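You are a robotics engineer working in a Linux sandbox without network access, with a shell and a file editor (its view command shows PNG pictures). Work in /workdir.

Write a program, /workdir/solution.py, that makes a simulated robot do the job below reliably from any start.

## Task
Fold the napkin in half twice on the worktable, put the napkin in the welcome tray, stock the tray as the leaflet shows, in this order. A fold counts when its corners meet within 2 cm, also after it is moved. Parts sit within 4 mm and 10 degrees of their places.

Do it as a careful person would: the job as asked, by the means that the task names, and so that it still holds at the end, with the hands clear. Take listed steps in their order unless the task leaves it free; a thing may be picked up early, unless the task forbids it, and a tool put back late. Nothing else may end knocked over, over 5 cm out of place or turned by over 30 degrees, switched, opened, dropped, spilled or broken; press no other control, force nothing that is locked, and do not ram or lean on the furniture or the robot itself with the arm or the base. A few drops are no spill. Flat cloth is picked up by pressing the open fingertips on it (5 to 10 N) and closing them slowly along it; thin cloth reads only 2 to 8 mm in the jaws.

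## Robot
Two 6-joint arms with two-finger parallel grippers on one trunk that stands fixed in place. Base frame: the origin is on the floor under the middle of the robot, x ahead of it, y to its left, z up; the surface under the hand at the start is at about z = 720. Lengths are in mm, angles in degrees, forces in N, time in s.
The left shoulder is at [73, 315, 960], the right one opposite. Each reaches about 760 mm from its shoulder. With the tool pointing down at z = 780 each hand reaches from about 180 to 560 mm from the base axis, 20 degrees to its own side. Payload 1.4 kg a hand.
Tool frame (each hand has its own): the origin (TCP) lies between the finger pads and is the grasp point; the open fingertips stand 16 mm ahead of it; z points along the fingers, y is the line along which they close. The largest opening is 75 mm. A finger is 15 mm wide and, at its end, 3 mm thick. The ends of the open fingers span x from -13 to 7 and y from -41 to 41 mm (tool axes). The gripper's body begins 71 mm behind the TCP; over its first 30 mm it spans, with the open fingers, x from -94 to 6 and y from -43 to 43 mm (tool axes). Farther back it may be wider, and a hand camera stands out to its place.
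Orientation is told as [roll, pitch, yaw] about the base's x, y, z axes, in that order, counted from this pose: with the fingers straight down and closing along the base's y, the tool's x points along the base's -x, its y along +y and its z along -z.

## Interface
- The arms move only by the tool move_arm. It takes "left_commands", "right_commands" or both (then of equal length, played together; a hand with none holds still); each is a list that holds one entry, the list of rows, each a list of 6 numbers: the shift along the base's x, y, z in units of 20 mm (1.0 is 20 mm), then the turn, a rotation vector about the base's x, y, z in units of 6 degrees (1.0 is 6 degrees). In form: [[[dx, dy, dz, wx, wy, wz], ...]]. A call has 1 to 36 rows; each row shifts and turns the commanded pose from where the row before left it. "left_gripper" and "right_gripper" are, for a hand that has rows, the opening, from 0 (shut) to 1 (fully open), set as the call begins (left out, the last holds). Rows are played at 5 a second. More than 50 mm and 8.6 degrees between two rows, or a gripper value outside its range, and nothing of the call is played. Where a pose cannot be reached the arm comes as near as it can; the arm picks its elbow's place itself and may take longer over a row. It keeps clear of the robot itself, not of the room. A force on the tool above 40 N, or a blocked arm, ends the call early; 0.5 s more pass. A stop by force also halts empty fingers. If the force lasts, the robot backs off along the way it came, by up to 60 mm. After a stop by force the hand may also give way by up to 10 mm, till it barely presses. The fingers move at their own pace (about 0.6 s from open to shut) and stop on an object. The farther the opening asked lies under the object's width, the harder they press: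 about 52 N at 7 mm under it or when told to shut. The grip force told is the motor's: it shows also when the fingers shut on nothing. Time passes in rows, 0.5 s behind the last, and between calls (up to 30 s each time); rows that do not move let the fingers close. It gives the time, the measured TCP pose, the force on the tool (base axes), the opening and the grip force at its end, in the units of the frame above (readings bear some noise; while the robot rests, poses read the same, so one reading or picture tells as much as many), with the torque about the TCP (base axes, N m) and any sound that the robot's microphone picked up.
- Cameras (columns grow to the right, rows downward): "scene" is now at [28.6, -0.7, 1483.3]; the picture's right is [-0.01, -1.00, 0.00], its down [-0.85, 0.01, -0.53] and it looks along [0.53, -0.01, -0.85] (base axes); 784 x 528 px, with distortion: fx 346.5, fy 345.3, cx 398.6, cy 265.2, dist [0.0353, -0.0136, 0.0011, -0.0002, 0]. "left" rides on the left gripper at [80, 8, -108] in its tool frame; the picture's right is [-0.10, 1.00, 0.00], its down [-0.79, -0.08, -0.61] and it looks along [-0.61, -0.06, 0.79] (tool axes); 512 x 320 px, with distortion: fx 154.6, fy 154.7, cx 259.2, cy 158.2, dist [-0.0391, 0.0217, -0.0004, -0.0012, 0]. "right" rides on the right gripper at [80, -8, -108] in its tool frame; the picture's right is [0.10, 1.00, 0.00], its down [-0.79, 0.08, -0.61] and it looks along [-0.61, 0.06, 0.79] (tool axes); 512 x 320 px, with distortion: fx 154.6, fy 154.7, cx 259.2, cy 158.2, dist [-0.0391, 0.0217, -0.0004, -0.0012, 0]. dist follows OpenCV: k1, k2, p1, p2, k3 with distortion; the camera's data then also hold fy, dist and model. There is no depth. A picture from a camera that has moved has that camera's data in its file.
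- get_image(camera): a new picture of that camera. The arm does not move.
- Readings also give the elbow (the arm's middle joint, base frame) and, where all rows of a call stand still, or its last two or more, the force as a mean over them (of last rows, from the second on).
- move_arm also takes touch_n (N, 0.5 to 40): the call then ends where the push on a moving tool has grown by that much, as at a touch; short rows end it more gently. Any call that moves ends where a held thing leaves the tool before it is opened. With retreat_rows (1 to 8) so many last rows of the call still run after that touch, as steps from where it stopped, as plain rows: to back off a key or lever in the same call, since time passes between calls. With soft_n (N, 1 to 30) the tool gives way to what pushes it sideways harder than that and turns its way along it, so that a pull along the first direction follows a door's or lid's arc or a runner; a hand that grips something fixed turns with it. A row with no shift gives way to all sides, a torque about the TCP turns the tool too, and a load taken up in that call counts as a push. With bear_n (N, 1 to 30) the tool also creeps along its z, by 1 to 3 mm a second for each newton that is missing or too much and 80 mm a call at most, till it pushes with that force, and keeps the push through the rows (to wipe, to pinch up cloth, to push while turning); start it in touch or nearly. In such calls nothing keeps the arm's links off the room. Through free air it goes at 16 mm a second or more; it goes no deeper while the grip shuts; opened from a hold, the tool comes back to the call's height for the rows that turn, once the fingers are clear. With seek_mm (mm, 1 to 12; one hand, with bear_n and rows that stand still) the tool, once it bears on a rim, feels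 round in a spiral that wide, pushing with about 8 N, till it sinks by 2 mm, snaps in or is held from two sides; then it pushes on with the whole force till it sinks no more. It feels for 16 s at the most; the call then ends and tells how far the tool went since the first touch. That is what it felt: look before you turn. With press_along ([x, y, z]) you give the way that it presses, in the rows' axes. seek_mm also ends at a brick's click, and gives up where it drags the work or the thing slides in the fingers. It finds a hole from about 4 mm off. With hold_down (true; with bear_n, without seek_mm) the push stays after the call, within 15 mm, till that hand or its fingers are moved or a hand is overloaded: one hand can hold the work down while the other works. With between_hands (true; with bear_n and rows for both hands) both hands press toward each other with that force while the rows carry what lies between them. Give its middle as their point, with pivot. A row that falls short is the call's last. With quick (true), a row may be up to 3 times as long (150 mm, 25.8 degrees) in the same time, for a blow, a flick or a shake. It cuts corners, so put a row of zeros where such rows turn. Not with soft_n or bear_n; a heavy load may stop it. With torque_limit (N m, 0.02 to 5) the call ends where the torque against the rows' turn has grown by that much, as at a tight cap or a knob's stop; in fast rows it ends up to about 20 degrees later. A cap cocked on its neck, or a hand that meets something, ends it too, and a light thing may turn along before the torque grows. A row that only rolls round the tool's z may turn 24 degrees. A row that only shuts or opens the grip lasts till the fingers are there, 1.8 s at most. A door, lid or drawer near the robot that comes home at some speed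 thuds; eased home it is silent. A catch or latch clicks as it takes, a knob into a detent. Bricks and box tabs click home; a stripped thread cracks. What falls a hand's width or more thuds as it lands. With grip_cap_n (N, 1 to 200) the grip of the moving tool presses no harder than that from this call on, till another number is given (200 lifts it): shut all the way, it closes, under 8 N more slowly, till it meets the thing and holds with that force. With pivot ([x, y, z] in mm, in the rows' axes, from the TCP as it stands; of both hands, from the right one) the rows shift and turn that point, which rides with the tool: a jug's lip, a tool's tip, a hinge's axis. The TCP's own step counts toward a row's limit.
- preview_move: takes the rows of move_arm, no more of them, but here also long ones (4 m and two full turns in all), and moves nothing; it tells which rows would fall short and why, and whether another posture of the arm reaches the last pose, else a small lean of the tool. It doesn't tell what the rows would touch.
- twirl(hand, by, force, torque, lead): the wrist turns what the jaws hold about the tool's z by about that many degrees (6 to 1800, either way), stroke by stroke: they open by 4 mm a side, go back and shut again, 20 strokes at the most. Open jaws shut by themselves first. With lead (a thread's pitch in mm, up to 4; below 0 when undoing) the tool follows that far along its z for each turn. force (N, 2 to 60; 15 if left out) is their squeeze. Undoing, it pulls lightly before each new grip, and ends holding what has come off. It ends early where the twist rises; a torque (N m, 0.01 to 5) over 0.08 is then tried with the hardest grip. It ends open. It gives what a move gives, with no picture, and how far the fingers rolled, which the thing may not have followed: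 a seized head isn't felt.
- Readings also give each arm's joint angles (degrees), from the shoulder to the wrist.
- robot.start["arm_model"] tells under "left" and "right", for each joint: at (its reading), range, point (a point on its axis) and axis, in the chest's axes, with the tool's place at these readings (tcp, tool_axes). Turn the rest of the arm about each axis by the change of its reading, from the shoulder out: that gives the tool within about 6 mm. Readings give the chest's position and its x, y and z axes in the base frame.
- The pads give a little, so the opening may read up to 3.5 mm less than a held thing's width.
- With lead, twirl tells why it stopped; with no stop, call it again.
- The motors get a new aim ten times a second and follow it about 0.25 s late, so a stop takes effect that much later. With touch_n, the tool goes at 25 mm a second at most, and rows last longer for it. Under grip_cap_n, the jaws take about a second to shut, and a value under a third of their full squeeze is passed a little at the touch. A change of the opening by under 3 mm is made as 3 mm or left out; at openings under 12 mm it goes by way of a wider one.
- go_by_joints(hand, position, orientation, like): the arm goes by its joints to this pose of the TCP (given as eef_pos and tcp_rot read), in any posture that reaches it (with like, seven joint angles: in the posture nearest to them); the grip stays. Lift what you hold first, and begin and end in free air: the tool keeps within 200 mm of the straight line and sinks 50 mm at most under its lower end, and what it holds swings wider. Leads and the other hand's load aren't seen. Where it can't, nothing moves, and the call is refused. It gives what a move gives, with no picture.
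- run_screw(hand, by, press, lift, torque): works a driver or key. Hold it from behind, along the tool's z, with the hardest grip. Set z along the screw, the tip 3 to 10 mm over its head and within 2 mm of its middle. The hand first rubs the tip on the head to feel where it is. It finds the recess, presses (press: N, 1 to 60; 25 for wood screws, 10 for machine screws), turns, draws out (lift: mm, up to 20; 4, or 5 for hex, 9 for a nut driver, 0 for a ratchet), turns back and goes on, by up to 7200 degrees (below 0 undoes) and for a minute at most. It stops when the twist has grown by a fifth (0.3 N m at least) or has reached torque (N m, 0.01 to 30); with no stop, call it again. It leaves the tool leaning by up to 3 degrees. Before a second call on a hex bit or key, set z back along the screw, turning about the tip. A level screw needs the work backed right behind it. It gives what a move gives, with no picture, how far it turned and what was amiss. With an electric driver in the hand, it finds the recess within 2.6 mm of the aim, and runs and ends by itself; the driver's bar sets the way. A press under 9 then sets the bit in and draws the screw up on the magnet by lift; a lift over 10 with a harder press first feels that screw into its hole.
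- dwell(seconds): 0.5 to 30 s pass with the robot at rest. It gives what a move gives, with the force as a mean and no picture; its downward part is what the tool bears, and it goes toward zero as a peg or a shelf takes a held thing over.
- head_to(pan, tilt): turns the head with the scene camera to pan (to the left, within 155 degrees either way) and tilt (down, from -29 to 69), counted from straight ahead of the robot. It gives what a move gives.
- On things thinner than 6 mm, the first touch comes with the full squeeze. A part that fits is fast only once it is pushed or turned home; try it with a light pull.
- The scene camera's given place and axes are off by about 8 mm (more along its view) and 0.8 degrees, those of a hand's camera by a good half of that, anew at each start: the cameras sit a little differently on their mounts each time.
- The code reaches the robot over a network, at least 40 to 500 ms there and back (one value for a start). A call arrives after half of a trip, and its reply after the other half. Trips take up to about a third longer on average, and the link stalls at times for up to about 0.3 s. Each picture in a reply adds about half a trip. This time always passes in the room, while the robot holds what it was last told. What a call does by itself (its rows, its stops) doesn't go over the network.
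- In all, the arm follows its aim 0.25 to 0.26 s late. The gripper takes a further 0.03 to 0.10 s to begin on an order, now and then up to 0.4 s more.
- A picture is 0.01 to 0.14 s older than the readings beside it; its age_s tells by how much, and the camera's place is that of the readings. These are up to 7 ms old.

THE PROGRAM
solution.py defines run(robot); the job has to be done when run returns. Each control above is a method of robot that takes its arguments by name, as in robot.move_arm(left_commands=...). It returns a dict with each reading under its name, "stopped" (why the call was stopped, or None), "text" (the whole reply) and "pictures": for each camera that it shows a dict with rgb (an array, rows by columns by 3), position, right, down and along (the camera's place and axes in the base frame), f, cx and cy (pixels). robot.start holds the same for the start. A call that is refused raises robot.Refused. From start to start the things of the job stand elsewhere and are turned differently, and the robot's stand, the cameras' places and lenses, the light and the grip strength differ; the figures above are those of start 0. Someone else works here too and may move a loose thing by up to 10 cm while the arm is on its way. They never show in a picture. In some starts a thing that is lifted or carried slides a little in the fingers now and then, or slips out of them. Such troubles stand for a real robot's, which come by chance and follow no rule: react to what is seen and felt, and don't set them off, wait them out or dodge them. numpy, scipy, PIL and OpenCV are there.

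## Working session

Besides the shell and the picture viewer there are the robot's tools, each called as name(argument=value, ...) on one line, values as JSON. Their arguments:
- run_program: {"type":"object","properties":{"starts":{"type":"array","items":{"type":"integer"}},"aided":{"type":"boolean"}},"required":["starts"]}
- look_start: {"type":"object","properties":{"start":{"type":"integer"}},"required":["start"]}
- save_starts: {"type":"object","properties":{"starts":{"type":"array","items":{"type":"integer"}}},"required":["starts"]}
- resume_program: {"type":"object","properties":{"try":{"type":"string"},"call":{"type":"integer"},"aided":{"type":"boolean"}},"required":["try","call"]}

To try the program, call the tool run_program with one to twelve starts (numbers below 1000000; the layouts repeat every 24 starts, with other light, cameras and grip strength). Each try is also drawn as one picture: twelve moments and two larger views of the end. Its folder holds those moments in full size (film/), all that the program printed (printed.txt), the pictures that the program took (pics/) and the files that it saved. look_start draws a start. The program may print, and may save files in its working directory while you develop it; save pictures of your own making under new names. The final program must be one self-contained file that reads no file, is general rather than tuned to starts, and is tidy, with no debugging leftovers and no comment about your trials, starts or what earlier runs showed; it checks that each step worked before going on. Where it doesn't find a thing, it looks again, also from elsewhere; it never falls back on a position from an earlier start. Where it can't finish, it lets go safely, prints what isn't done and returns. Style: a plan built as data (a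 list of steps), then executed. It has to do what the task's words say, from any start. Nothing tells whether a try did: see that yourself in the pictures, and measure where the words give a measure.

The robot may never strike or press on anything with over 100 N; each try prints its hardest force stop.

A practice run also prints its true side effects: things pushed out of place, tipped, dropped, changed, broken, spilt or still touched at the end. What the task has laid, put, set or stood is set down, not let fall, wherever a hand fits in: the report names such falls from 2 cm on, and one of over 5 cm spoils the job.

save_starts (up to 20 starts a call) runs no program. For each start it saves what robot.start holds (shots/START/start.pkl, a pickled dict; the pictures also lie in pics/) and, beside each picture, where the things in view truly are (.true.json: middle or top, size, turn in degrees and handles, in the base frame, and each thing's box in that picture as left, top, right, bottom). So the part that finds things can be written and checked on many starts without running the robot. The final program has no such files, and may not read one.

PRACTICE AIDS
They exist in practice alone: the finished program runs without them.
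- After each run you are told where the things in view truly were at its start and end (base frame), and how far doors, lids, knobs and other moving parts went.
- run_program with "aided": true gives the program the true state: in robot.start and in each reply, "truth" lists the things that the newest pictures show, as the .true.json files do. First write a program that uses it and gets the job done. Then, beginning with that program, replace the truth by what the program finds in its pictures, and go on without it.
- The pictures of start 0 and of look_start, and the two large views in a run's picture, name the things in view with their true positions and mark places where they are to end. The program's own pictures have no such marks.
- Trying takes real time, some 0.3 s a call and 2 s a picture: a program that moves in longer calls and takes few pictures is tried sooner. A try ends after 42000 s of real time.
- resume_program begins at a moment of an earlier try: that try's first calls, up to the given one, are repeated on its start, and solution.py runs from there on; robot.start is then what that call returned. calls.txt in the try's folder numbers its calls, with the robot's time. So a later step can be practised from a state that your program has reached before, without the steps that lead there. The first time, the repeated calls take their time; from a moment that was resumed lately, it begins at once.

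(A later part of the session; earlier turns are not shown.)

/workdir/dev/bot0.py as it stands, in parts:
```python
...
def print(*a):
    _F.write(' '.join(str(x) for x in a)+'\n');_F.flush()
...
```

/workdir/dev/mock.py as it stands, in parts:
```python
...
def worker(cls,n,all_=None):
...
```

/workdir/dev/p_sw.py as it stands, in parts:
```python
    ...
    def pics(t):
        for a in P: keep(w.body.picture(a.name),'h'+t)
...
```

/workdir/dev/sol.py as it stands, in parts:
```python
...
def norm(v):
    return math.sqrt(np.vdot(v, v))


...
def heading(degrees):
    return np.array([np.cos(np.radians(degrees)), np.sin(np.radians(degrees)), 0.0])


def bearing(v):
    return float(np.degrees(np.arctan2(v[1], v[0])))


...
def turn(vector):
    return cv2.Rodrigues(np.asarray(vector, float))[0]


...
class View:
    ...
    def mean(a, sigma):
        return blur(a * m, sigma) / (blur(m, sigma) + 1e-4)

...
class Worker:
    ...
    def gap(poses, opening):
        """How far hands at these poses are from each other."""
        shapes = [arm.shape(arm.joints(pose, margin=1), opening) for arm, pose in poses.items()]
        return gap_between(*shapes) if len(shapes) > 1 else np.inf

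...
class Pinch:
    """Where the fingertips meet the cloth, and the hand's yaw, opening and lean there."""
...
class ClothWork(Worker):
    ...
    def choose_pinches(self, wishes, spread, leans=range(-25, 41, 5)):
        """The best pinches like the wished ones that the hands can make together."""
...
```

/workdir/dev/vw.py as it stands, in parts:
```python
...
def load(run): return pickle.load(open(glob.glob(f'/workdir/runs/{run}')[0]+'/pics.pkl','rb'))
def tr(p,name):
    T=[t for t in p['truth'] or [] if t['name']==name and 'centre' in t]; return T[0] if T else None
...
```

View /workdir/dev/a.png

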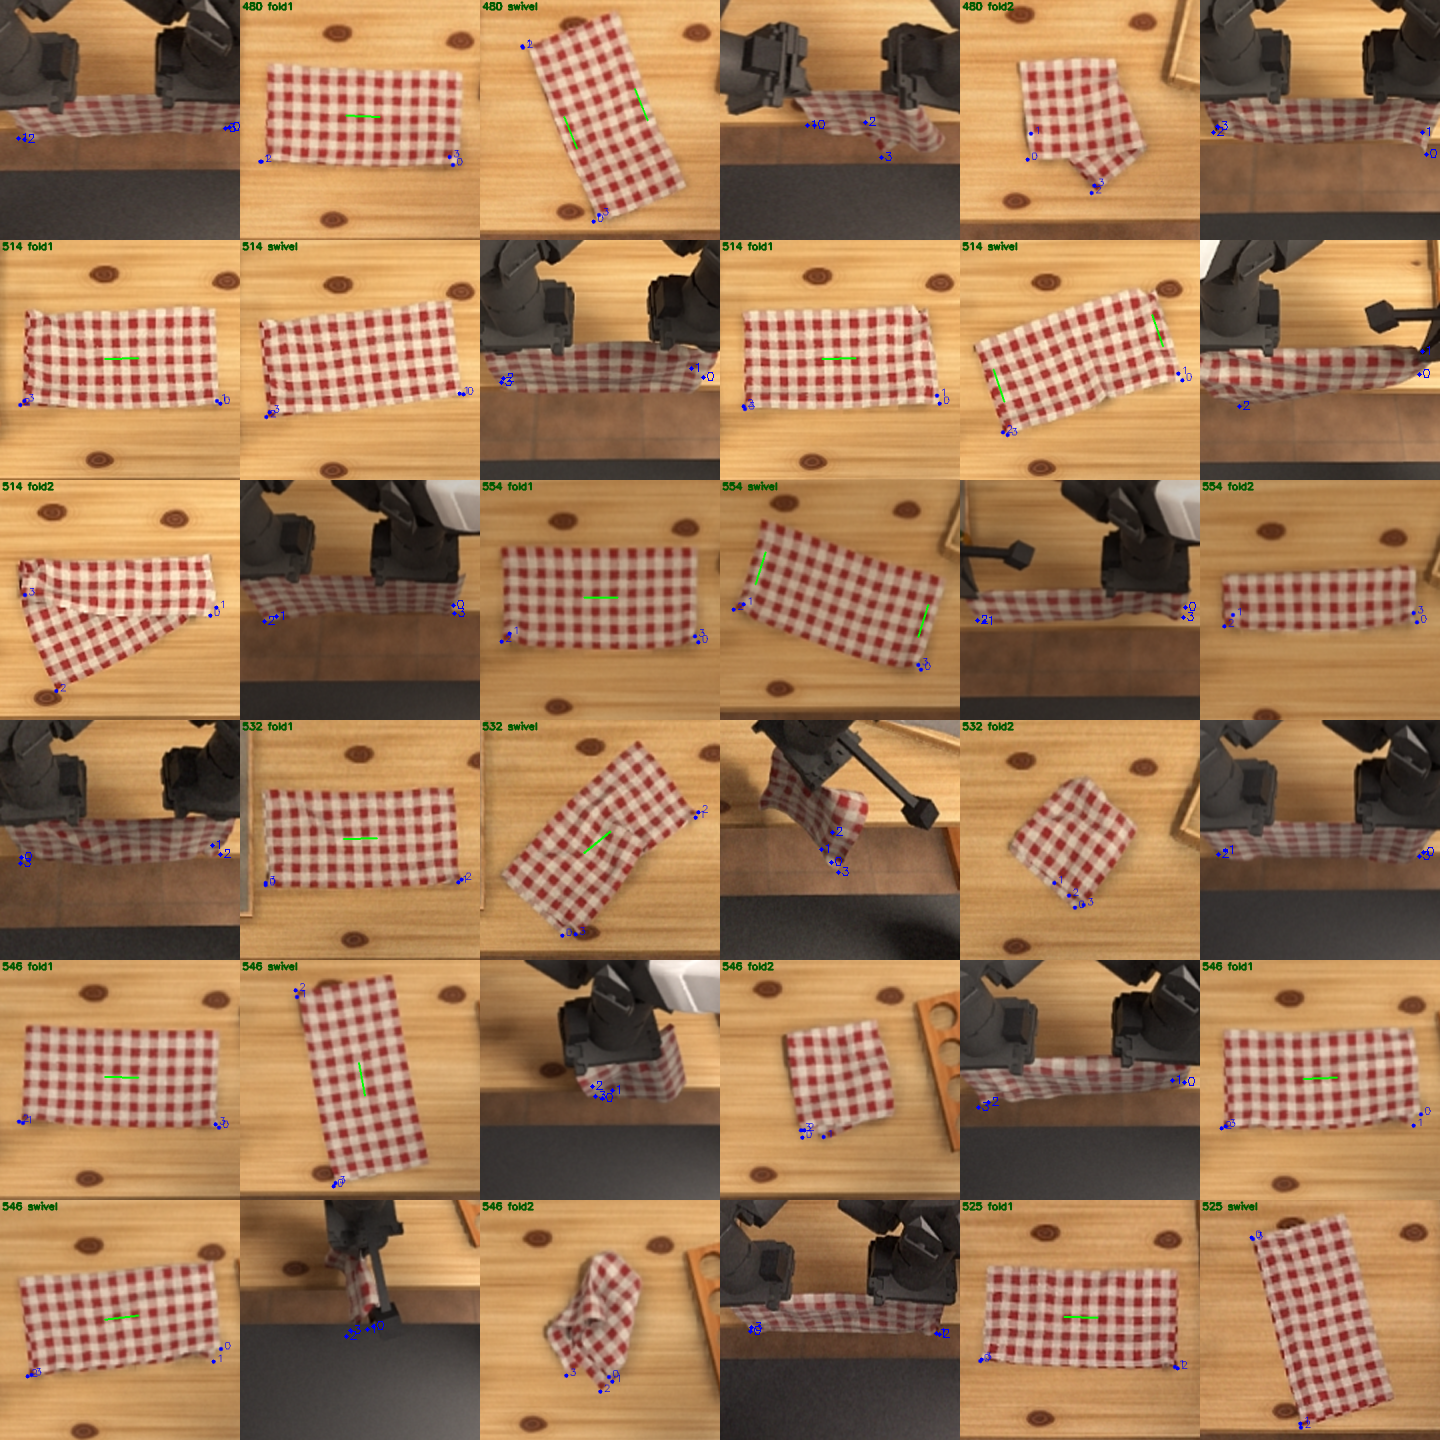

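```bash
cd /workdir/runs; ls 060_start536 060_start536/pics | head -20; ls 060_start536/pics | wc -l; tail -3 060_start536/calls.txt; tail -3 060_start536/log.txt | cut -c1-200; cat 060_start536/printed.txt | tail -5; grep -c get_image 060_start536/calls.txt; for s in 480 546; do grep -v "look\|NAP" 060_start$s/log.txt | grep -A14 "SEE swivel" | cut -c1-260 | head -16; done; which gcc cc; python -c "import mujoco" 2>&1 | tail -1
```

```text
060_start536:
calls.txt
film
film.png
flat100.pkl
flat101.pkl
flat102.pkl
flat103.pkl
flat104.pkl
flat105.pkl
flat106.pkl
flat107.pkl
flat108.pkl
flat109.pkl
flat110.pkl
flat111.pkl
flat112.pkl
flat113.pkl
flat114.pkl
flat115.pkl
1158
636 944.3 s get_image
637 946.3 s get_image
638 948.2 s get_image
[638 204s 2241r] SEE spread area 0.93 sides [282. 264. 273. 294.] true 0.93 [288, 273, 297, 272, 407, 391] [ 1.  1.  2. 12.]
[638 204s 2241r] SAVED flat638 after call 638
[638 204s 2241r] TROUBLE there is no room to fold the napkin ['run', 'cycle', 'fold_once', 'first']
576
[216 588s 1658r] SEE swivel area 0.49 sides [285. 144. 285. 139.] true 0.49 [285, 278, 2, 12, 283, 280] [10.  5.  4. 12.]
[216 588s 1658r] SAVED half216 after call 216
[216 588s 1658r] NOTE ('snap', [1.4, 0.9])
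[216 588s 1658r] PLAN [(array([398.,  83., 720.]), -69, 40, 40), (array([440., -23., 720.]), 111, 30, 40)]
[223 606s 1686r]    pressed l open 40.4 sq 0.1 off [ 0.2 -1.2  0.2] F [-1.7  4.3 23. ] r open 39.6 sq 0.1 off [-2.6 -0.6 -0.8] F [ 0.2 -2.3 22.4]
[224 614s 1751r]   grip left 2.4 10.2N nib [397.8  78.4 720. ] [-69.6  42.2   0.4] F [-1.4  4.  21.3] right 4.0 11.8N nib [436.7 -20.8 719. ] [111.4  31.7   0.5] F [-0.2 -1.  22. ]
[225 616s 1769r]    lifted l open 2.4 sq 7.3 off [ 6.1  1.5 28. ] F [-0.8 -0.9 -2.7] r open 3.2 sq 7.9 off [-0.5 -3.2 21.5] F [-0.5 -0.9 -1. ]
[231 625s 1822r] HANG 2 [10, 58, 89, 102, 82, 111] [45. 43.  1. 12.]
[233 634s 1871r]   grip left 30.4 0.1N nib [469.1  62.  725.9] [-80.2  43.6 -15.9] F [-5.4  0.2  0.7] right 30.4 0.0N nib [473.  -56.2 731.8] [83.7 34.5 13.5] F [0.9 0.5 0.7]
[237 644s 1887r] SEE fold2 area 0.31 sides [150. 198. 203. 133.] true 0.3 [36, 17, 123, 111, 109, 121] [ 1. 13.  1. 17.]
[243 664s 1906r] SAVED quarter243 after call 243
[139 357s 1121r] SEE swivel area 0.5 sides [287. 142. 292. 143.] true 0.51 [290, 292, 9, 6, 297, 286] [4. 1. 7. 5.]
[139 357s 1121r] SAVED half139 after call 139
[139 357s 1121r] NOTE ('snap', [0.6, 0.3])
[139 357s 1121r] PLAN [(array([420.,  34., 720.]), 101, 10, 70)]
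[147 376s 1143r]    pressed r open 69.6 sq 0.0 off [ 0.5  2.1 -2.3] F [ 1.2  0.6 18.7]
[148 384s 1180r]   grip right 3.4 10.0N nib [418.8  33.6 717.2] [100.7   9.9   0.3] F [-2.1 -1.6 20.1]
[149 386s 1192r]    lifted r open 2.9 sq 7.7 off [ 4.  -0.3 20.7] F [-0.9 -0.5 -1.9]
[153 392s 1220r] HANG 2 [18, 16, 32, 21, 24, 33] [44. 44. 58. 62.]
[155 400s 1266r]   grip right 30.4 0.0N nib [472.2 -18.1 729.1] [101.3  20.7   5.8] F [ 3.8  1.7 -0.6]
[159 411s 1284r] SEE fold2 area 0.26 sides [147. 151. 162. 132.] true 0.26 [32, 7, 33, 10, 13, 35] [ 4. 10.  1.  6.]
[165 430s 1304r] SAVED quarter165 after call 165
[165 430s 1304r] PLAN [(array([376.,   2., 723.]), 0, 0, 34)]
[173 443s 1325r]    pressed l open 33.7 sq 0.5 off [ 1.3 -0.4 -3. ] F [-3.8  4.3  8.5]
[174 451s 1382r]   grip left 2.8 8.1N nib [376.9   3.5 719.8] [0.  0.5 0.4] F [-2.6  3.4  8.3]
[175 452s 1393r]    lifted l open 1.3 sq 55.7 off [-0.4 -0.4 21.8] F [-0.1  0.8 -2.2]
--which: no gcc in (/usr/local/sbin:/usr/local/bin:/usr/sbin:/usr/bin:/sbin:/bin)
which: no cc in (/usr/local/sbin:/usr/local/bin:/usr/sbin:/usr/bin:/sbin:/bin)
```

```bash
cd /workdir/dev; cat p_r1.py; cat p_lab4.py | head -50; cat t49.py
```

```text
import sys; sys.path.insert(0,'/workdir/dev')
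from hs import *
from p_lab4 import hk,look_at,closeups
@guarded
def run(robot):
    V=variant(); P.update(V.get('P',{})); w=resumed(NapkinWork,robot,'/workdir/runs/'+V['pkl']); hk(w); w.body.call('dwell',seconds=.5); w.stage=0
    c=look_at(w,'spread')
    for k,(tag,f) in enumerate((('fold1',w.fold_once),('swivel',w.swivel),('fold2',w.fold_again))):
        if k<V.get('from',0): continue
        w.stage=[1,0,2][k]; f(c); c=look_at(w,tag); save(w,f'{tag}_{STATE["n"]}')
    if max(gaps())<27 and V.get('carry',1):
        w.stage=0; w.put_in_tray(c,ttray()); w.park(); w.overview(); STATE['pics'][-1].update(stage=3,what='tray'); log('SEE tray',gaps())
import sys; sys.path.insert(0,'/workdir/dev')
from hs import *
import random
def hk(w):
    def hook(tag,a=None):
        if tag=='plan':
            STATE['pics'][-1].update(poses=[p.pose for p in a.values()],P=dict(P),pinches=list(a.values())); log('PLAN',[(p.point.round(),round(p.yaw),p.lean,p.opening) for p in a.values()]); STATE['P']=a; return
        if tag=='note': log('NOTE',a); return
        if tag=='ends': STATE['pics'][-1]['ends']=a; return
        if tag in('pressed','lifted'): log('  ',tag,*[f'{x.name[0]} open {x.opening} sq {x.squeeze} off {nib_of(x.pose)-p.point} F {x.force}' for x,p in STATE['P'].items()]); return
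        if w.stage and tag in('hang',): w.overview(); STATE['pics'][-1].update(tag='hang',stage=w.stage); log('HANG',w.stage,gaps(),OC()[:,2]-720)
    sol.HOOK=hook
def look_at(w,tag):
    c=see(w,tag); STATE['pics'][-1].update(stage=w.stage,what=tag,grips=list(w.grips)); return c
def closeups(w,tag):
    m=OC().mean(0); A=w.left if tag=='packet' and m[1]>-60 else w.right; out=bearing(m-A.chain.base)
    for d in (-55,55):
        try:
            w.travel({A:w.leaned(A,at_height(m+15*heading(out+d),775),tool(out+d),6.0,room=8.0)},{A:75}); w.look(A); STATE['pics'][-1]['about']=tag
        except Trouble as e: log('closeup',e)
def from_tray(w):
    A=w.right; oc=OC(); c=oc[oc[:,2].argmax()]; T=ttray(); p=at_height(c+36*unit(flat(T.bed-c)),729)
    for k in range(5):
        Q=w.choose_pinches({A:Pinch(p,bearing(p-A.chain.base),34,press=5)},80)
        if Q: break
        p=p+12*unit(flat(T.bed-p))
    way=heading(100); place=w.free_places()[0]; end=place+120*way; start=end-250*way
    w.lay(first([Q and w.plan_lay(Q,[start+380*Z,start+330*Z,(start+end)/2+160*Z,end+5*Z],Y)],'no way from tray'))
def late(): return time.time()-STATE['t0']>LIMIT
def ready(w,c):
    a,b,cc,d=w.in_order(c)
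    return c.area>.86*NAPKIN**2 and abs(norm(a-d)-NAPKIN)<12 and min(norm(b-a),norm(cc-d))>NAPKIN-34 and abs(unit(b-a+cc-d)[0])>.85 and c.bluntness().max()<20
def cycle(w,rng):
    P.update(side1=rng.choice([1,1,-1]))
    log('CYCLE',P); w.stage=0; best=0; stale=0
    for i in range(10):
        c=look_at(w,'spread')
        if len(w.grips)==2 and ready(w,c): break
        if late(): return
        stale=0 if c.area>best+2500 or c.area>.7*NAPKIN**2 else stale+1; best=max(best,c.area); one=stale==3
        if one: best=0
        try: w.spread_once(c,one)
        except Trouble as e: log('TROUBLE',e,[a.opening for a in w.arms])
    else: return
    save(w,f'flat{STATE["n"]}'); w.stage=1; w.fold_once(c); c=look_at(w,'fold1')
    if sorted(gaps())[1]>27:
        if late(): return
        w.stage=0; w.lay(first(w.unfold_strip(c),'no unfold')); return
    save(w,f'half{STATE["n"]}'); w.stage=2; w.fold_again(c); c=look_at(w,'fold2'); closeups(w,'packet')
    save(w,f'quarter{STATE["n"]}')
from vw import *
ims=[]
for r in sys.argv[1:]:
  L=load(r)
  for i,p in enumerate(L):
    if p.get('what')!='fold2': continue
    f1=[q for q in L[:i] if q.get('what')=='fold1'][-1]; f0=[q for q in L[:i] if q.get('what')=='spread'][-1]
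    row=[]
    for q,H in ((f0,175),(f1,175),(p,110)):
        c=np.array(tr(q,'napkin')['centre']); im=top(q,c,H,H/110,label=r[-3:]); row.append(im[:220,:220])
    cu=[q for q in L[i:i+4] if q.get('about')=='packet']
    for q in cu[:2]:
        oc=np.array(tr(q,'napkin')['own_corners']); v=q['view']; u=v.project(oc.mean(0)); im=cv2.resize(cv2.getRectSubPix(v.rgb,(110,110),(float(u[0]),float(u[1]))),(220,220),interpolation=cv2.INTER_CUBIC)
        for k,w in enumerate((v.project(oc)-u)*2+110): cv2.circle(im,tuple(w.astype(int)),2,(0,0,255),-1); cv2.putText(im,str(k),tuple(w.astype(int)+3),0,.4,(0,0,255),1)
        row.append(im)
    while len(row)<5: row.append(np.zeros((220,220,3),np.uint8))
    ims+=row
sheet(ims,5)
```

```bash
cd /workdir/runs; du -sh 060_start536; rm -f 060_start536/flat1??.pkl 060_start536/flat[2-6]??.pkl; cd ../dev; cat > t52.py <<'E'
from vw import *
import os
np.set_printoptions(precision=0,suppress=True,linewidth=200)
for d in sorted(glob.glob('/workdir/runs/060_*')+glob.glob('/workdir/runs/058_*')):
    if '536' in d or '532' in d or not os.path.exists(d+'/pics.pkl'): continue
    L=[p for p in load(os.path.basename(d)) if p.get('what')]
    for p,q in zip(L,L[1:]):
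        if q['what']=='spread' and len(p.get('pinches',[]))==2 and p['pinches'][0].opening==46 and len(q['grips'])==2:
            oc=np.array(tr(q,'napkin')['own_corners']); m=oc.mean(0); g=np.array(q['grips']); s=np.sign(g[:,0].mean()-m[0])
            out=[]
            for k,sd in zip(g,(1,-1)):
                c=oc[np.linalg.norm(oc-k,axis=1).argmin()]; out.append(np.array([(c-k)[0]*s,(c-k)[1]*sd,c[2]-720]))
            print(d[-3:],int(s),tr(p,'napkin')['lies_open'],tr(q,'napkin')['lies_open'],*out)
E
python t52.py
```

```text
12G	060_start536
288 -1 0.59 0.95 [28. 37.  1.] [28. 46.  1.]
288 1 0.93 0.97 [25. 34.  7.] [-1. 33.  1.]
303 -1 0.79 0.23 [-46. -95.  16.] [ -2. -39.  12.]
315 1 0.91 0.98 [32. 37.  1.] [26. 42.  5.]
315 1 0.85 0.93 [23. 40.  1.] [27. 35.  1.]
322 -1 0.84 0.84 [-2. 13.  1.] [28. 11. 10.]
341 1 0.8 0.8 [20. 20.  2.] [-15.   5.   1.]
341 1 0.82 0.82 [ -1. -10.   1.] [15. -3.  1.]
341 1 0.82 0.82 [ -1. -10.   1.] [15. -3.  1.]
352 -1 0.85 0.9 [26. 22.  1.] [19. 35.  1.]
352 1 0.9 0.93 [18. 65.  9.] [21. 29. 22.]
369 1 0.92 0.97 [22. 36.  5.] [39. 30.  1.]
378 1 0.78 0.8 [21. 29. 21.] [-13.  -2.   9.]
378 -1 0.8 0.84 [-17.  27.   2.] [27. 22. 14.]
385 -1 0.88 0.83 [43.  8.  5.] [25. 19.  1.]
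385 1 0.83 0.97 [22.  2. 20.] [19. 19.  2.]
405 1 0.67 0.67 [-3. 15.  6.] [-50. -25.  10.]
405 -1 0.67 0.78 [16. 18.  8.] [12. 27.  8.]
405 1 0.78 0.88 [28. 11.  1.] [ 27. -10.  17.]
405 -1 0.88 0.9 [26. 18.  5.] [20. 19.  2.]
431 -1 0.74 0.65 [39. 39.  1.] [-26. -24.  24.]
431 1 0.65 0.93 [37. 47.  1.] [23. 50.  1.]
480 1 0.71 0.69 [39. 55.  5.] [ -1. -36.  20.]
480 1 0.69 0.69 [39. 55.  5.] [ -1. -36.  20.]
480 1 0.69 0.69 [39. 55.  5.] [ -1. -36.  20.]
480 1 0.7 0.9 [-5. 29.  1.] [-10.  13.   1.]
489 1 0.86 0.87 [-46.  13.   6.] [31. 45.  1.]
489 -1 0.87 0.87 [32. 40.  1.] [12. 48. 19.]
489 -1 0.79 0.83 [10. 32. 21.] [25. 50. 10.]
489 1 0.83 0.77 [ 7. 49.  1.] [-14.  33.   1.]
489 1 0.77 0.77 [ 7. 49.  1.] [-14.  33.   1.]
489 -1 0.77 0.91 [10. 33. 20.] [32. 50.  6.]
489 1 0.83 0.86 [-22.  51.  20.] [46. 37.  1.]
489 -1 0.86 0.86 [24. 48.  4.] [22. 49.  1.]
503 -1 0.63 0.91 [12. 45.  1.] [20. 37. 15.]
503 1 0.68 0.68 [-29. -20.   4.] [ 9. 46.  1.]
503 -1 0.78 0.64 [-26.  24.   1.] [-16.  58.  11.]
503 1 0.64 0.74 [35. 28. 23.] [-18.  -9.   3.]
503 -1 0.74 0.8 [23. 47.  2.] [-20. -24.   1.]
503 1 0.8 0.79 [15. 31.  1.] [16. 40.  1.]
503 -1 0.79 0.94 [32. 29. 16.] [-18.   2.   2.]
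507 -1 0.72 0.63 [ 81. -23. -12.] [-7. 45. 11.]
507 -1 0.85 0.9 [20. 34.  1.] [30. 31.  1.]
507 1 0.9 0.92 [29. 42.  1.] [-5. 15.  9.]
514 1 0.76 0.86 [24. 47.  1.] [12. 15. 11.]
514 -1 0.86 0.87 [24. 45.  1.] [20.  4.  1.]
525 1 0.82 0.61 [46. 14. 20.] [ -9. -45.   3.]
525 1 0.61 0.45 [-28.  -6.  12.] [-27. -55.  27.]
546 1 0.81 0.91 [-12.  19.   4.] [27. 34. 14.]
554 -1 0.78 0.78 [45. 13.  4.] [ -1. -18.  33.]
554 1 0.78 0.81 [18. 38.  5.] [-47.  41.   5.]
554 -1 0.81 0.79 [20. 33.  9.] [21. 43.  1.]
554 -1 0.79 0.79 [20. 33.  9.] [21. 43.  1.]
554 1 0.79 0.92 [28.  9.  0.] [22. 49. 10.]
557 1 0.8 0.96 [22. 39.  1.] [18. 37. 11.]
567 1 0.75 0.85 [31. 44.  1.] [18. 43.  8.]
567 -1 0.85 0.84 [41. 34.  4.] [ 20. -11.  11.]
567 1 0.84 0.83 [28. 35.  1.] [ 15. -13.   1.]
567 -1 0.83 0.85 [27. 56.  1.] [22. 27.  1.]
567 -1 0.9 0.78 [29. -2. 13.] [27. 27.  1.]
567 1 0.78 0.57 [-26. -31.  13.] [ 2. 20.  1.]
567 -1 0.72 0.9 [21. 30. 22.] [29. 39.  2.]
```

```bash
cd /workdir/dev; cat t31.py; wc -l mock.py; cat mock.py | head -60; cat build.py; cp -r src src_old7
```

```text
from mock import *
import time,types,os
np.set_printoptions(precision=0,suppress=True,linewidth=200)
P.update(eval(os.environ.get('P','{}')))
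def rect(c,way,long,wide):
    n=np.cross(Z,way); C=[c-way*long/2-n*wide/2,c+way*long/2-n*wide/2,c+way*long/2+n*wide/2,c-way*long/2+n*wide/2]
    O=np.concatenate([np.linspace(a,b,int(norm(a-b)/2),endpoint=False) for a,b in zip(C,C[1:]+C[:1])]); cl=Cloth(O,np.ones(len(O),complex),None,O,np.ones(len(O))); cl.on_border=lambda p,a:p; return cl
def free(w):
    Pt=w.table.points; t=hs.ttray(); S=hs.tsolids()+[Solid(t.centre,t.axes,np.r_[TRAY_HALF,20])]; w.free=np.min([x.distance(Pt+z*Z) for x in S for z in (2,10)],axis=0)>3
def job(n):
    w,m=worker(NapkinWork,n); L=[]
    _l=w.lay
    def lay(l,*a): L.append(l); _l(l,*a)
    w.lay=lay; N=[]; sol.HOOK=lambda t,a=None: t=='note' and N.append(a)
    _s=w.swivels
    def sw(*c):
        for x in _s(*c): L.append(x); yield x
    w.swivels=sw
    free(w)
    w.park(); c=w.free_places()[0]; o=f'{n} near {w.table.low[0]:.0f} c {c[:2]}'; cl=rect(c,heading(3*(-1)**n),288,288); w.grips=[c+140*X]
    tray=hs.ttray()
    for k,f in enumerate((w.fold_once,w.swivel,w.fold_again,lambda cl:w.put_in_tray(cl,tray))):
        t=time.time(); m.reset()
        try:
            f(cl); t1=time.time()-t; R=hs.ypl(w.right.pose[1]); w.park(); l=L[-1]
            if k in(0,2):
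                end=at_height(l.slope[-1],720); way=X; cl=rect(end-72*way,way,144,288/(k/2+1))
                o+=f' | {[(a.name[0],int(p.lean)) for a,p in l.pinches.items()]} r{l.rolls[1]} {(end-72*way)[:2]} {t1:.0f}s '
            elif k==1:
                a,l=l; sp=l[-1].yaw-l[0].yaw; c=l[-1].point; cl=rect(c,heading(sp),144,288); o+=f' | sw {a.name[0]} {sp:.0f} l{l[0].lean} {c[:2]} {t1:.0f}s '
            else: o+=f' | {N[-1][1:]} {t1:.0f}s'
            o+=m.report()[:-5] if m.gap<20 or m.room<3 or m.short else ''
        except Trouble as e: o+=f' TROUBLE {e} {time.time()-t:.0f}s'; break
    return o.replace(', ',' ').replace("'",'')
from multiprocessing import Pool
if __name__=='__main__': print('\n'.join(Pool(2).map(job,[int(a) for a in sys.argv[1:]],1)))
54 mock.py
"""offline kinematic stand-in for the robot"""
import sys,json,pickle; sys.path.insert(0,'/workdir/dev')
import sol
from sol import *
import hs
import traceback
NAMES=['finger']*2*len(FINGER)+['body']*9+['neck','m1','m2','wrist','rod','rod','cam']+['fore']*7
class Mock:
    class Refused(Exception): pass
    def __init__(s,n):
        s.start=pickle.load(open(f'/workdir/shots/{n%24}/start.pkl','rb')); s.arms={k:Arm(k,s.start) for k in('left','right')}
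        s.cmd={k:a.read for k,a in s.arms.items()}; s.qc={k:a.q.copy() for k,a in s.arms.items()}; s.open={k:75. for k in s.arms}
        s.t=0; s.solids=lambda:[]; s.held=1.5; s.reset()
    def reset(s): s.gap=s.room=1e3; s.j3=1e3; s.short=0
    def reply(s,text=''):
        r=dict(stopped=None,text=text,time_s=s.t)
        for k,a in s.arms.items():
            p,R=a.chain.pose(a.q); y=hs.ypl(R); q=np.zeros(7); q[JOINTS]=np.degrees(a.q)
            r.update({k+'_eef_pos':p,k+'_tcp_rot':[y[2],-y[1],y[0]],k+'_joint angles':q,k+'_opening':s.open[k],k+'_finger_force':20,k+'_contact_force':[0,0,0]})
        return r
    def head_to(s,**k): return s.reply()
    def dwell(s,**k): return s.reply()
    def move_arm(s,**k):
        c0=dict(s.cmd); text=''; n=max(len(k.get(a+'_commands',[[]])[0]) for a in s.arms); assert 1<=n<=36; s.t+=n/5+.8
        for h in s.arms:
            if h+'_gripper' in k: s.open[h]=k[h+'_gripper']*75 or s.held
        for i in range(n):
            for h,a in s.arms.items():
                if h+'_commands' not in k: continue
                r=np.array(k[h+'_commands'][0][i]); assert norm(r[:3])<=2.5 and norm(r[3:])<=8.6/6,r
                c=s.cmd[h]=s.cmd[h][0]+20*r[:3],turn(np.radians(6*r[3:]))@s.cmd[h][1]; q=a.chain.solve(c,0)
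                if q is None: text='out of reach'; s.short+=1; s.short==1 and print('SHORT',h,i,n,np.degrees(s.qc[h]).round(),c[0].round(),hs.ypl(c[1]).round(),'belief err',s.w and [(x.chain.pose(x.q+x.lag)[0]-c0[h][0]).round() for x in s.w.arms if x.name==h],[f.name for f in traceback.extract_stack() if 'sol.py' in f.filename][-6:-2]); s.cmd[h]=a.chain.pose(s.qc[h]); continue
                s.qc[h]=q; a.q=np.clip(a.q,q-SLACK,q+SLACK); s.j3=min(s.j3,np.degrees(q[2]))
            S=[a.shape(a.q,s.open[h]) for h,a in s.arms.items()]; g=gap_between(*S); s.near(S)
            if g<s.gap: s.gap=g; a,b=S; D=np.linalg.norm(a[0][:,None]-b[0][None],axis=-1)-a[1][:,None]-b[1][None]; i_,j_=np.unravel_index(D.argmin(),D.shape); s.gapwhy=[NAMES[i_],NAMES[j_],a[0][i_].round()]+[f'{f.name}:{f.lineno}' for f in traceback.extract_stack()][-8:-4]
        return s.reply(text)
    def near(s,S):
        for (c,r),h in zip(S,s.arms):
            for j,x in enumerate(s.solids()):
                d=x.distance(c+max(0,718-c[:,2].min())*Z)-r
                if d.min()<s.room:
                    s.room=d.min(); s.why=f"({h} {NAMES[d.argmin()]} vs {j}@{x.centre.round()} nib {nib_of(s.arms[h].chain.pose(s.arms[h].q)).round()} in {[f.name for f in traceback.extract_stack() if 'sol.py' in f.filename][-7:-3]})"
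    def report(s):
        r=f'gap {s.gap:.0f} {s.gapwhy if s.gap<32 else ""} room {s.room:.0f} {s.why if s.room<4 else ""} j3 {s.j3:.0f} short {s.short} t {s.t:.0f}'; s.reset(); return r
def true_things(n):
    T=json.load(open(f'/workdir/shots/{n%24}/pics/000_scene.true.json')); return T if isinstance(T,list) else T['things']
def worker(cls,n,all_=None):
    hs.log=lambda *a:None
    m=Mock(n); hs.STATE['all']=T=all_ or true_things(n)
    class W(cls):
        def things(s): return hs.tsolids()
        def look(s,arm): pass
    w=W(m); w.table=TableMap(np.array([t for t in T if t['name']=='worktable'][0]['top'][:2])); m.solids=w.solids; m.w=w
    w.covered=np.zeros_like(w.table.known); return w,m
import glob,sys
src='\n\n'.join(open(f).read() for f in sorted(glob.glob('/workdir/dev/src/*.py')))
open('/workdir/dev/sol.py','w').write(src)
if 'final' in sys.argv: open('/workdir/solution.py','w').write(src)
```

```bash
cd /workdir/dev; cat > t53.py <<'E'
from mock import *
import time
np.set_printoptions(precision=0,suppress=True,linewidth=200)
def job(n):
    w,m=worker(NapkinWork,n); w.things=lambda:[]; near=w.table.low[0]; out=[]
    for rot in (0,15,30,45,60):
      for y0 in (-80,0,80):
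        o=f'near {near:.0f} rot {rot} y0 {y0}: '
        for off in (0,25,45):
            c=np.array([near+165,y0,720.]); u=heading(90+rot); n_=heading(rot)  # u: toward the left end, n_: toward closed edge
            A=c+144*u+72*n_; B=c+144*u-72*n_
            d=turn(np.radians(-off)*Z)@u
            pa=A-(7*u+16*n_ if off==0 else 8*u+14*n_ if off==25 else 15*d)
            wishes={w.left:Pinch(pa,bearing(d)+90,46),w.right:Pinch(B-7*u+36*n_,bearing(n_),46)}
            Q=w.choose_pinches(wishes,10,range(-25,46,5))
            o+=f' | off{off} '+(' '.join(f'{p.yaw:.0f}/{p.lean}' for p in Q.values())+f' g{w.gap({a:p.pose for a,p in Q.items()},46):.0f}' if Q else '-')
        out.append(o)
    return '\n'.join(out)
from multiprocessing import Pool
print('\n'.join(Pool(2).map(job,[0,2])))
E
time python t53.py
```

```text
near 260 rot 0 y0 -80:  | off0 - | off25 - | off45 -
near 260 rot 0 y0 0:  | off0 - | off25 - | off45 -
near 260 rot 0 y0 80:  | off0 - | off25 - | off45 -
near 260 rot 15 y0 -80:  | off0 - | off25 - | off45 -
near 260 rot 15 y0 0:  | off0 - | off25 - | off45 -40/-15 25/45 g45
near 260 rot 15 y0 80:  | off0 5/-20 25/45 g37 | off25 - | off45 -30/-15 25/45 g40
near 260 rot 30 y0 -80:  | off0 30/-25 40/40 g39 | off25 - | off45 -
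near 260 rot 30 y0 0:  | off0 30/-25 40/40 g39 | off25 15/-25 40/40 g41 | off45 -15/-20 40/40 g42
near 260 rot 30 y0 80:  | off0 30/-25 40/40 g39 | off25 5/-25 40/40 g43 | off45 -15/-25 40/40 g50
near 260 rot 45 y0 -80:  | off0 45/-25 55/40 g39 | off25 20/-25 55/40 g43 | off45 -0/-20 55/40 g42
near 260 rot 45 y0 0:  | off0 45/-25 55/40 g39 | off25 20/-25 55/40 g43 | off45 -0/-25 55/40 g50
near 260 rot 45 y0 80:  | off0 45/-25 55/40 g39 | off25 20/-25 55/40 g43 | off45 -0/-25 55/40 g50
near 260 rot 60 y0 -80:  | off0 60/-25 60/40 g39 | off25 35/-25 60/40 g43 | off45 15/-25 60/40 g49
near 260 rot 60 y0 0:  | off0 60/-25 60/40 g39 | off25 35/-25 60/40 g43 | off45 15/-25 60/40 g49
near 260 rot 60 y0 80:  | off0 60/-25 60/40 g39 | off25 35/-25 60/40 g43 | off45 15/-25 60/40 g49
near 310 rot 0 y0 -80:  | off0 - | off25 - | off45 -
near 310 rot 0 y0 0:  | off0 - | off25 - | off45 -
near 310 rot 0 y0 80:  | off0 - | off25 - | off45 -
near 310 rot 15 y0 -80:  | off0 - | off25 - | off45 -
near 310 rot 15 y0 0:  | off0 - | off25 - | off45 -
near 310 rot 15 y0 80:  | off0 - | off25 - | off45 -
near 310 rot 30 y0 -80:  | off0 40/-25 30/40 g39 | off25 - | off45 -
near 310 rot 30 y0 0:  | off0 40/-25 30/40 g39 | off25 - | off45 -25/-10 40/45 g37
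near 310 rot 30 y0 80:  | off0 40/-25 30/40 g39 | off25 - | off45 -15/-15 40/45 g40
near 310 rot 45 y0 -80:  | off0 45/-25 45/40 g39 | off25 30/-25 45/40 g41 | off45 -10/-10 55/45 g37
near 310 rot 45 y0 0:  | off0 45/-25 45/40 g39 | off25 20/-25 45/40 g43 | off45 10/-20 45/40 g36
near 310 rot 45 y0 80:  | off0 45/-25 45/40 g39 | off25 20/-25 45/40 g43 | off45 0/-20 45/40 g38
near 310 rot 60 y0 -80:  | off0 60/-25 60/40 g39 | off25 35/-25 60/40 g43 | off45 15/-20 60/40 g38
near 310 rot 60 y0 0:  | off0 60/-25 60/40 g39 | off25 35/-25 60/40 g43 | off45 15/-25 60/40 g49
near 310 rot 60 y0 80:  | off0 60/-25 60/40 g39 | off25 35/-25 60/40 g43 | off45 15/-25 60/40 g49
real	0m11.829s
user	0m21.953s
sys	0m0.158s
```

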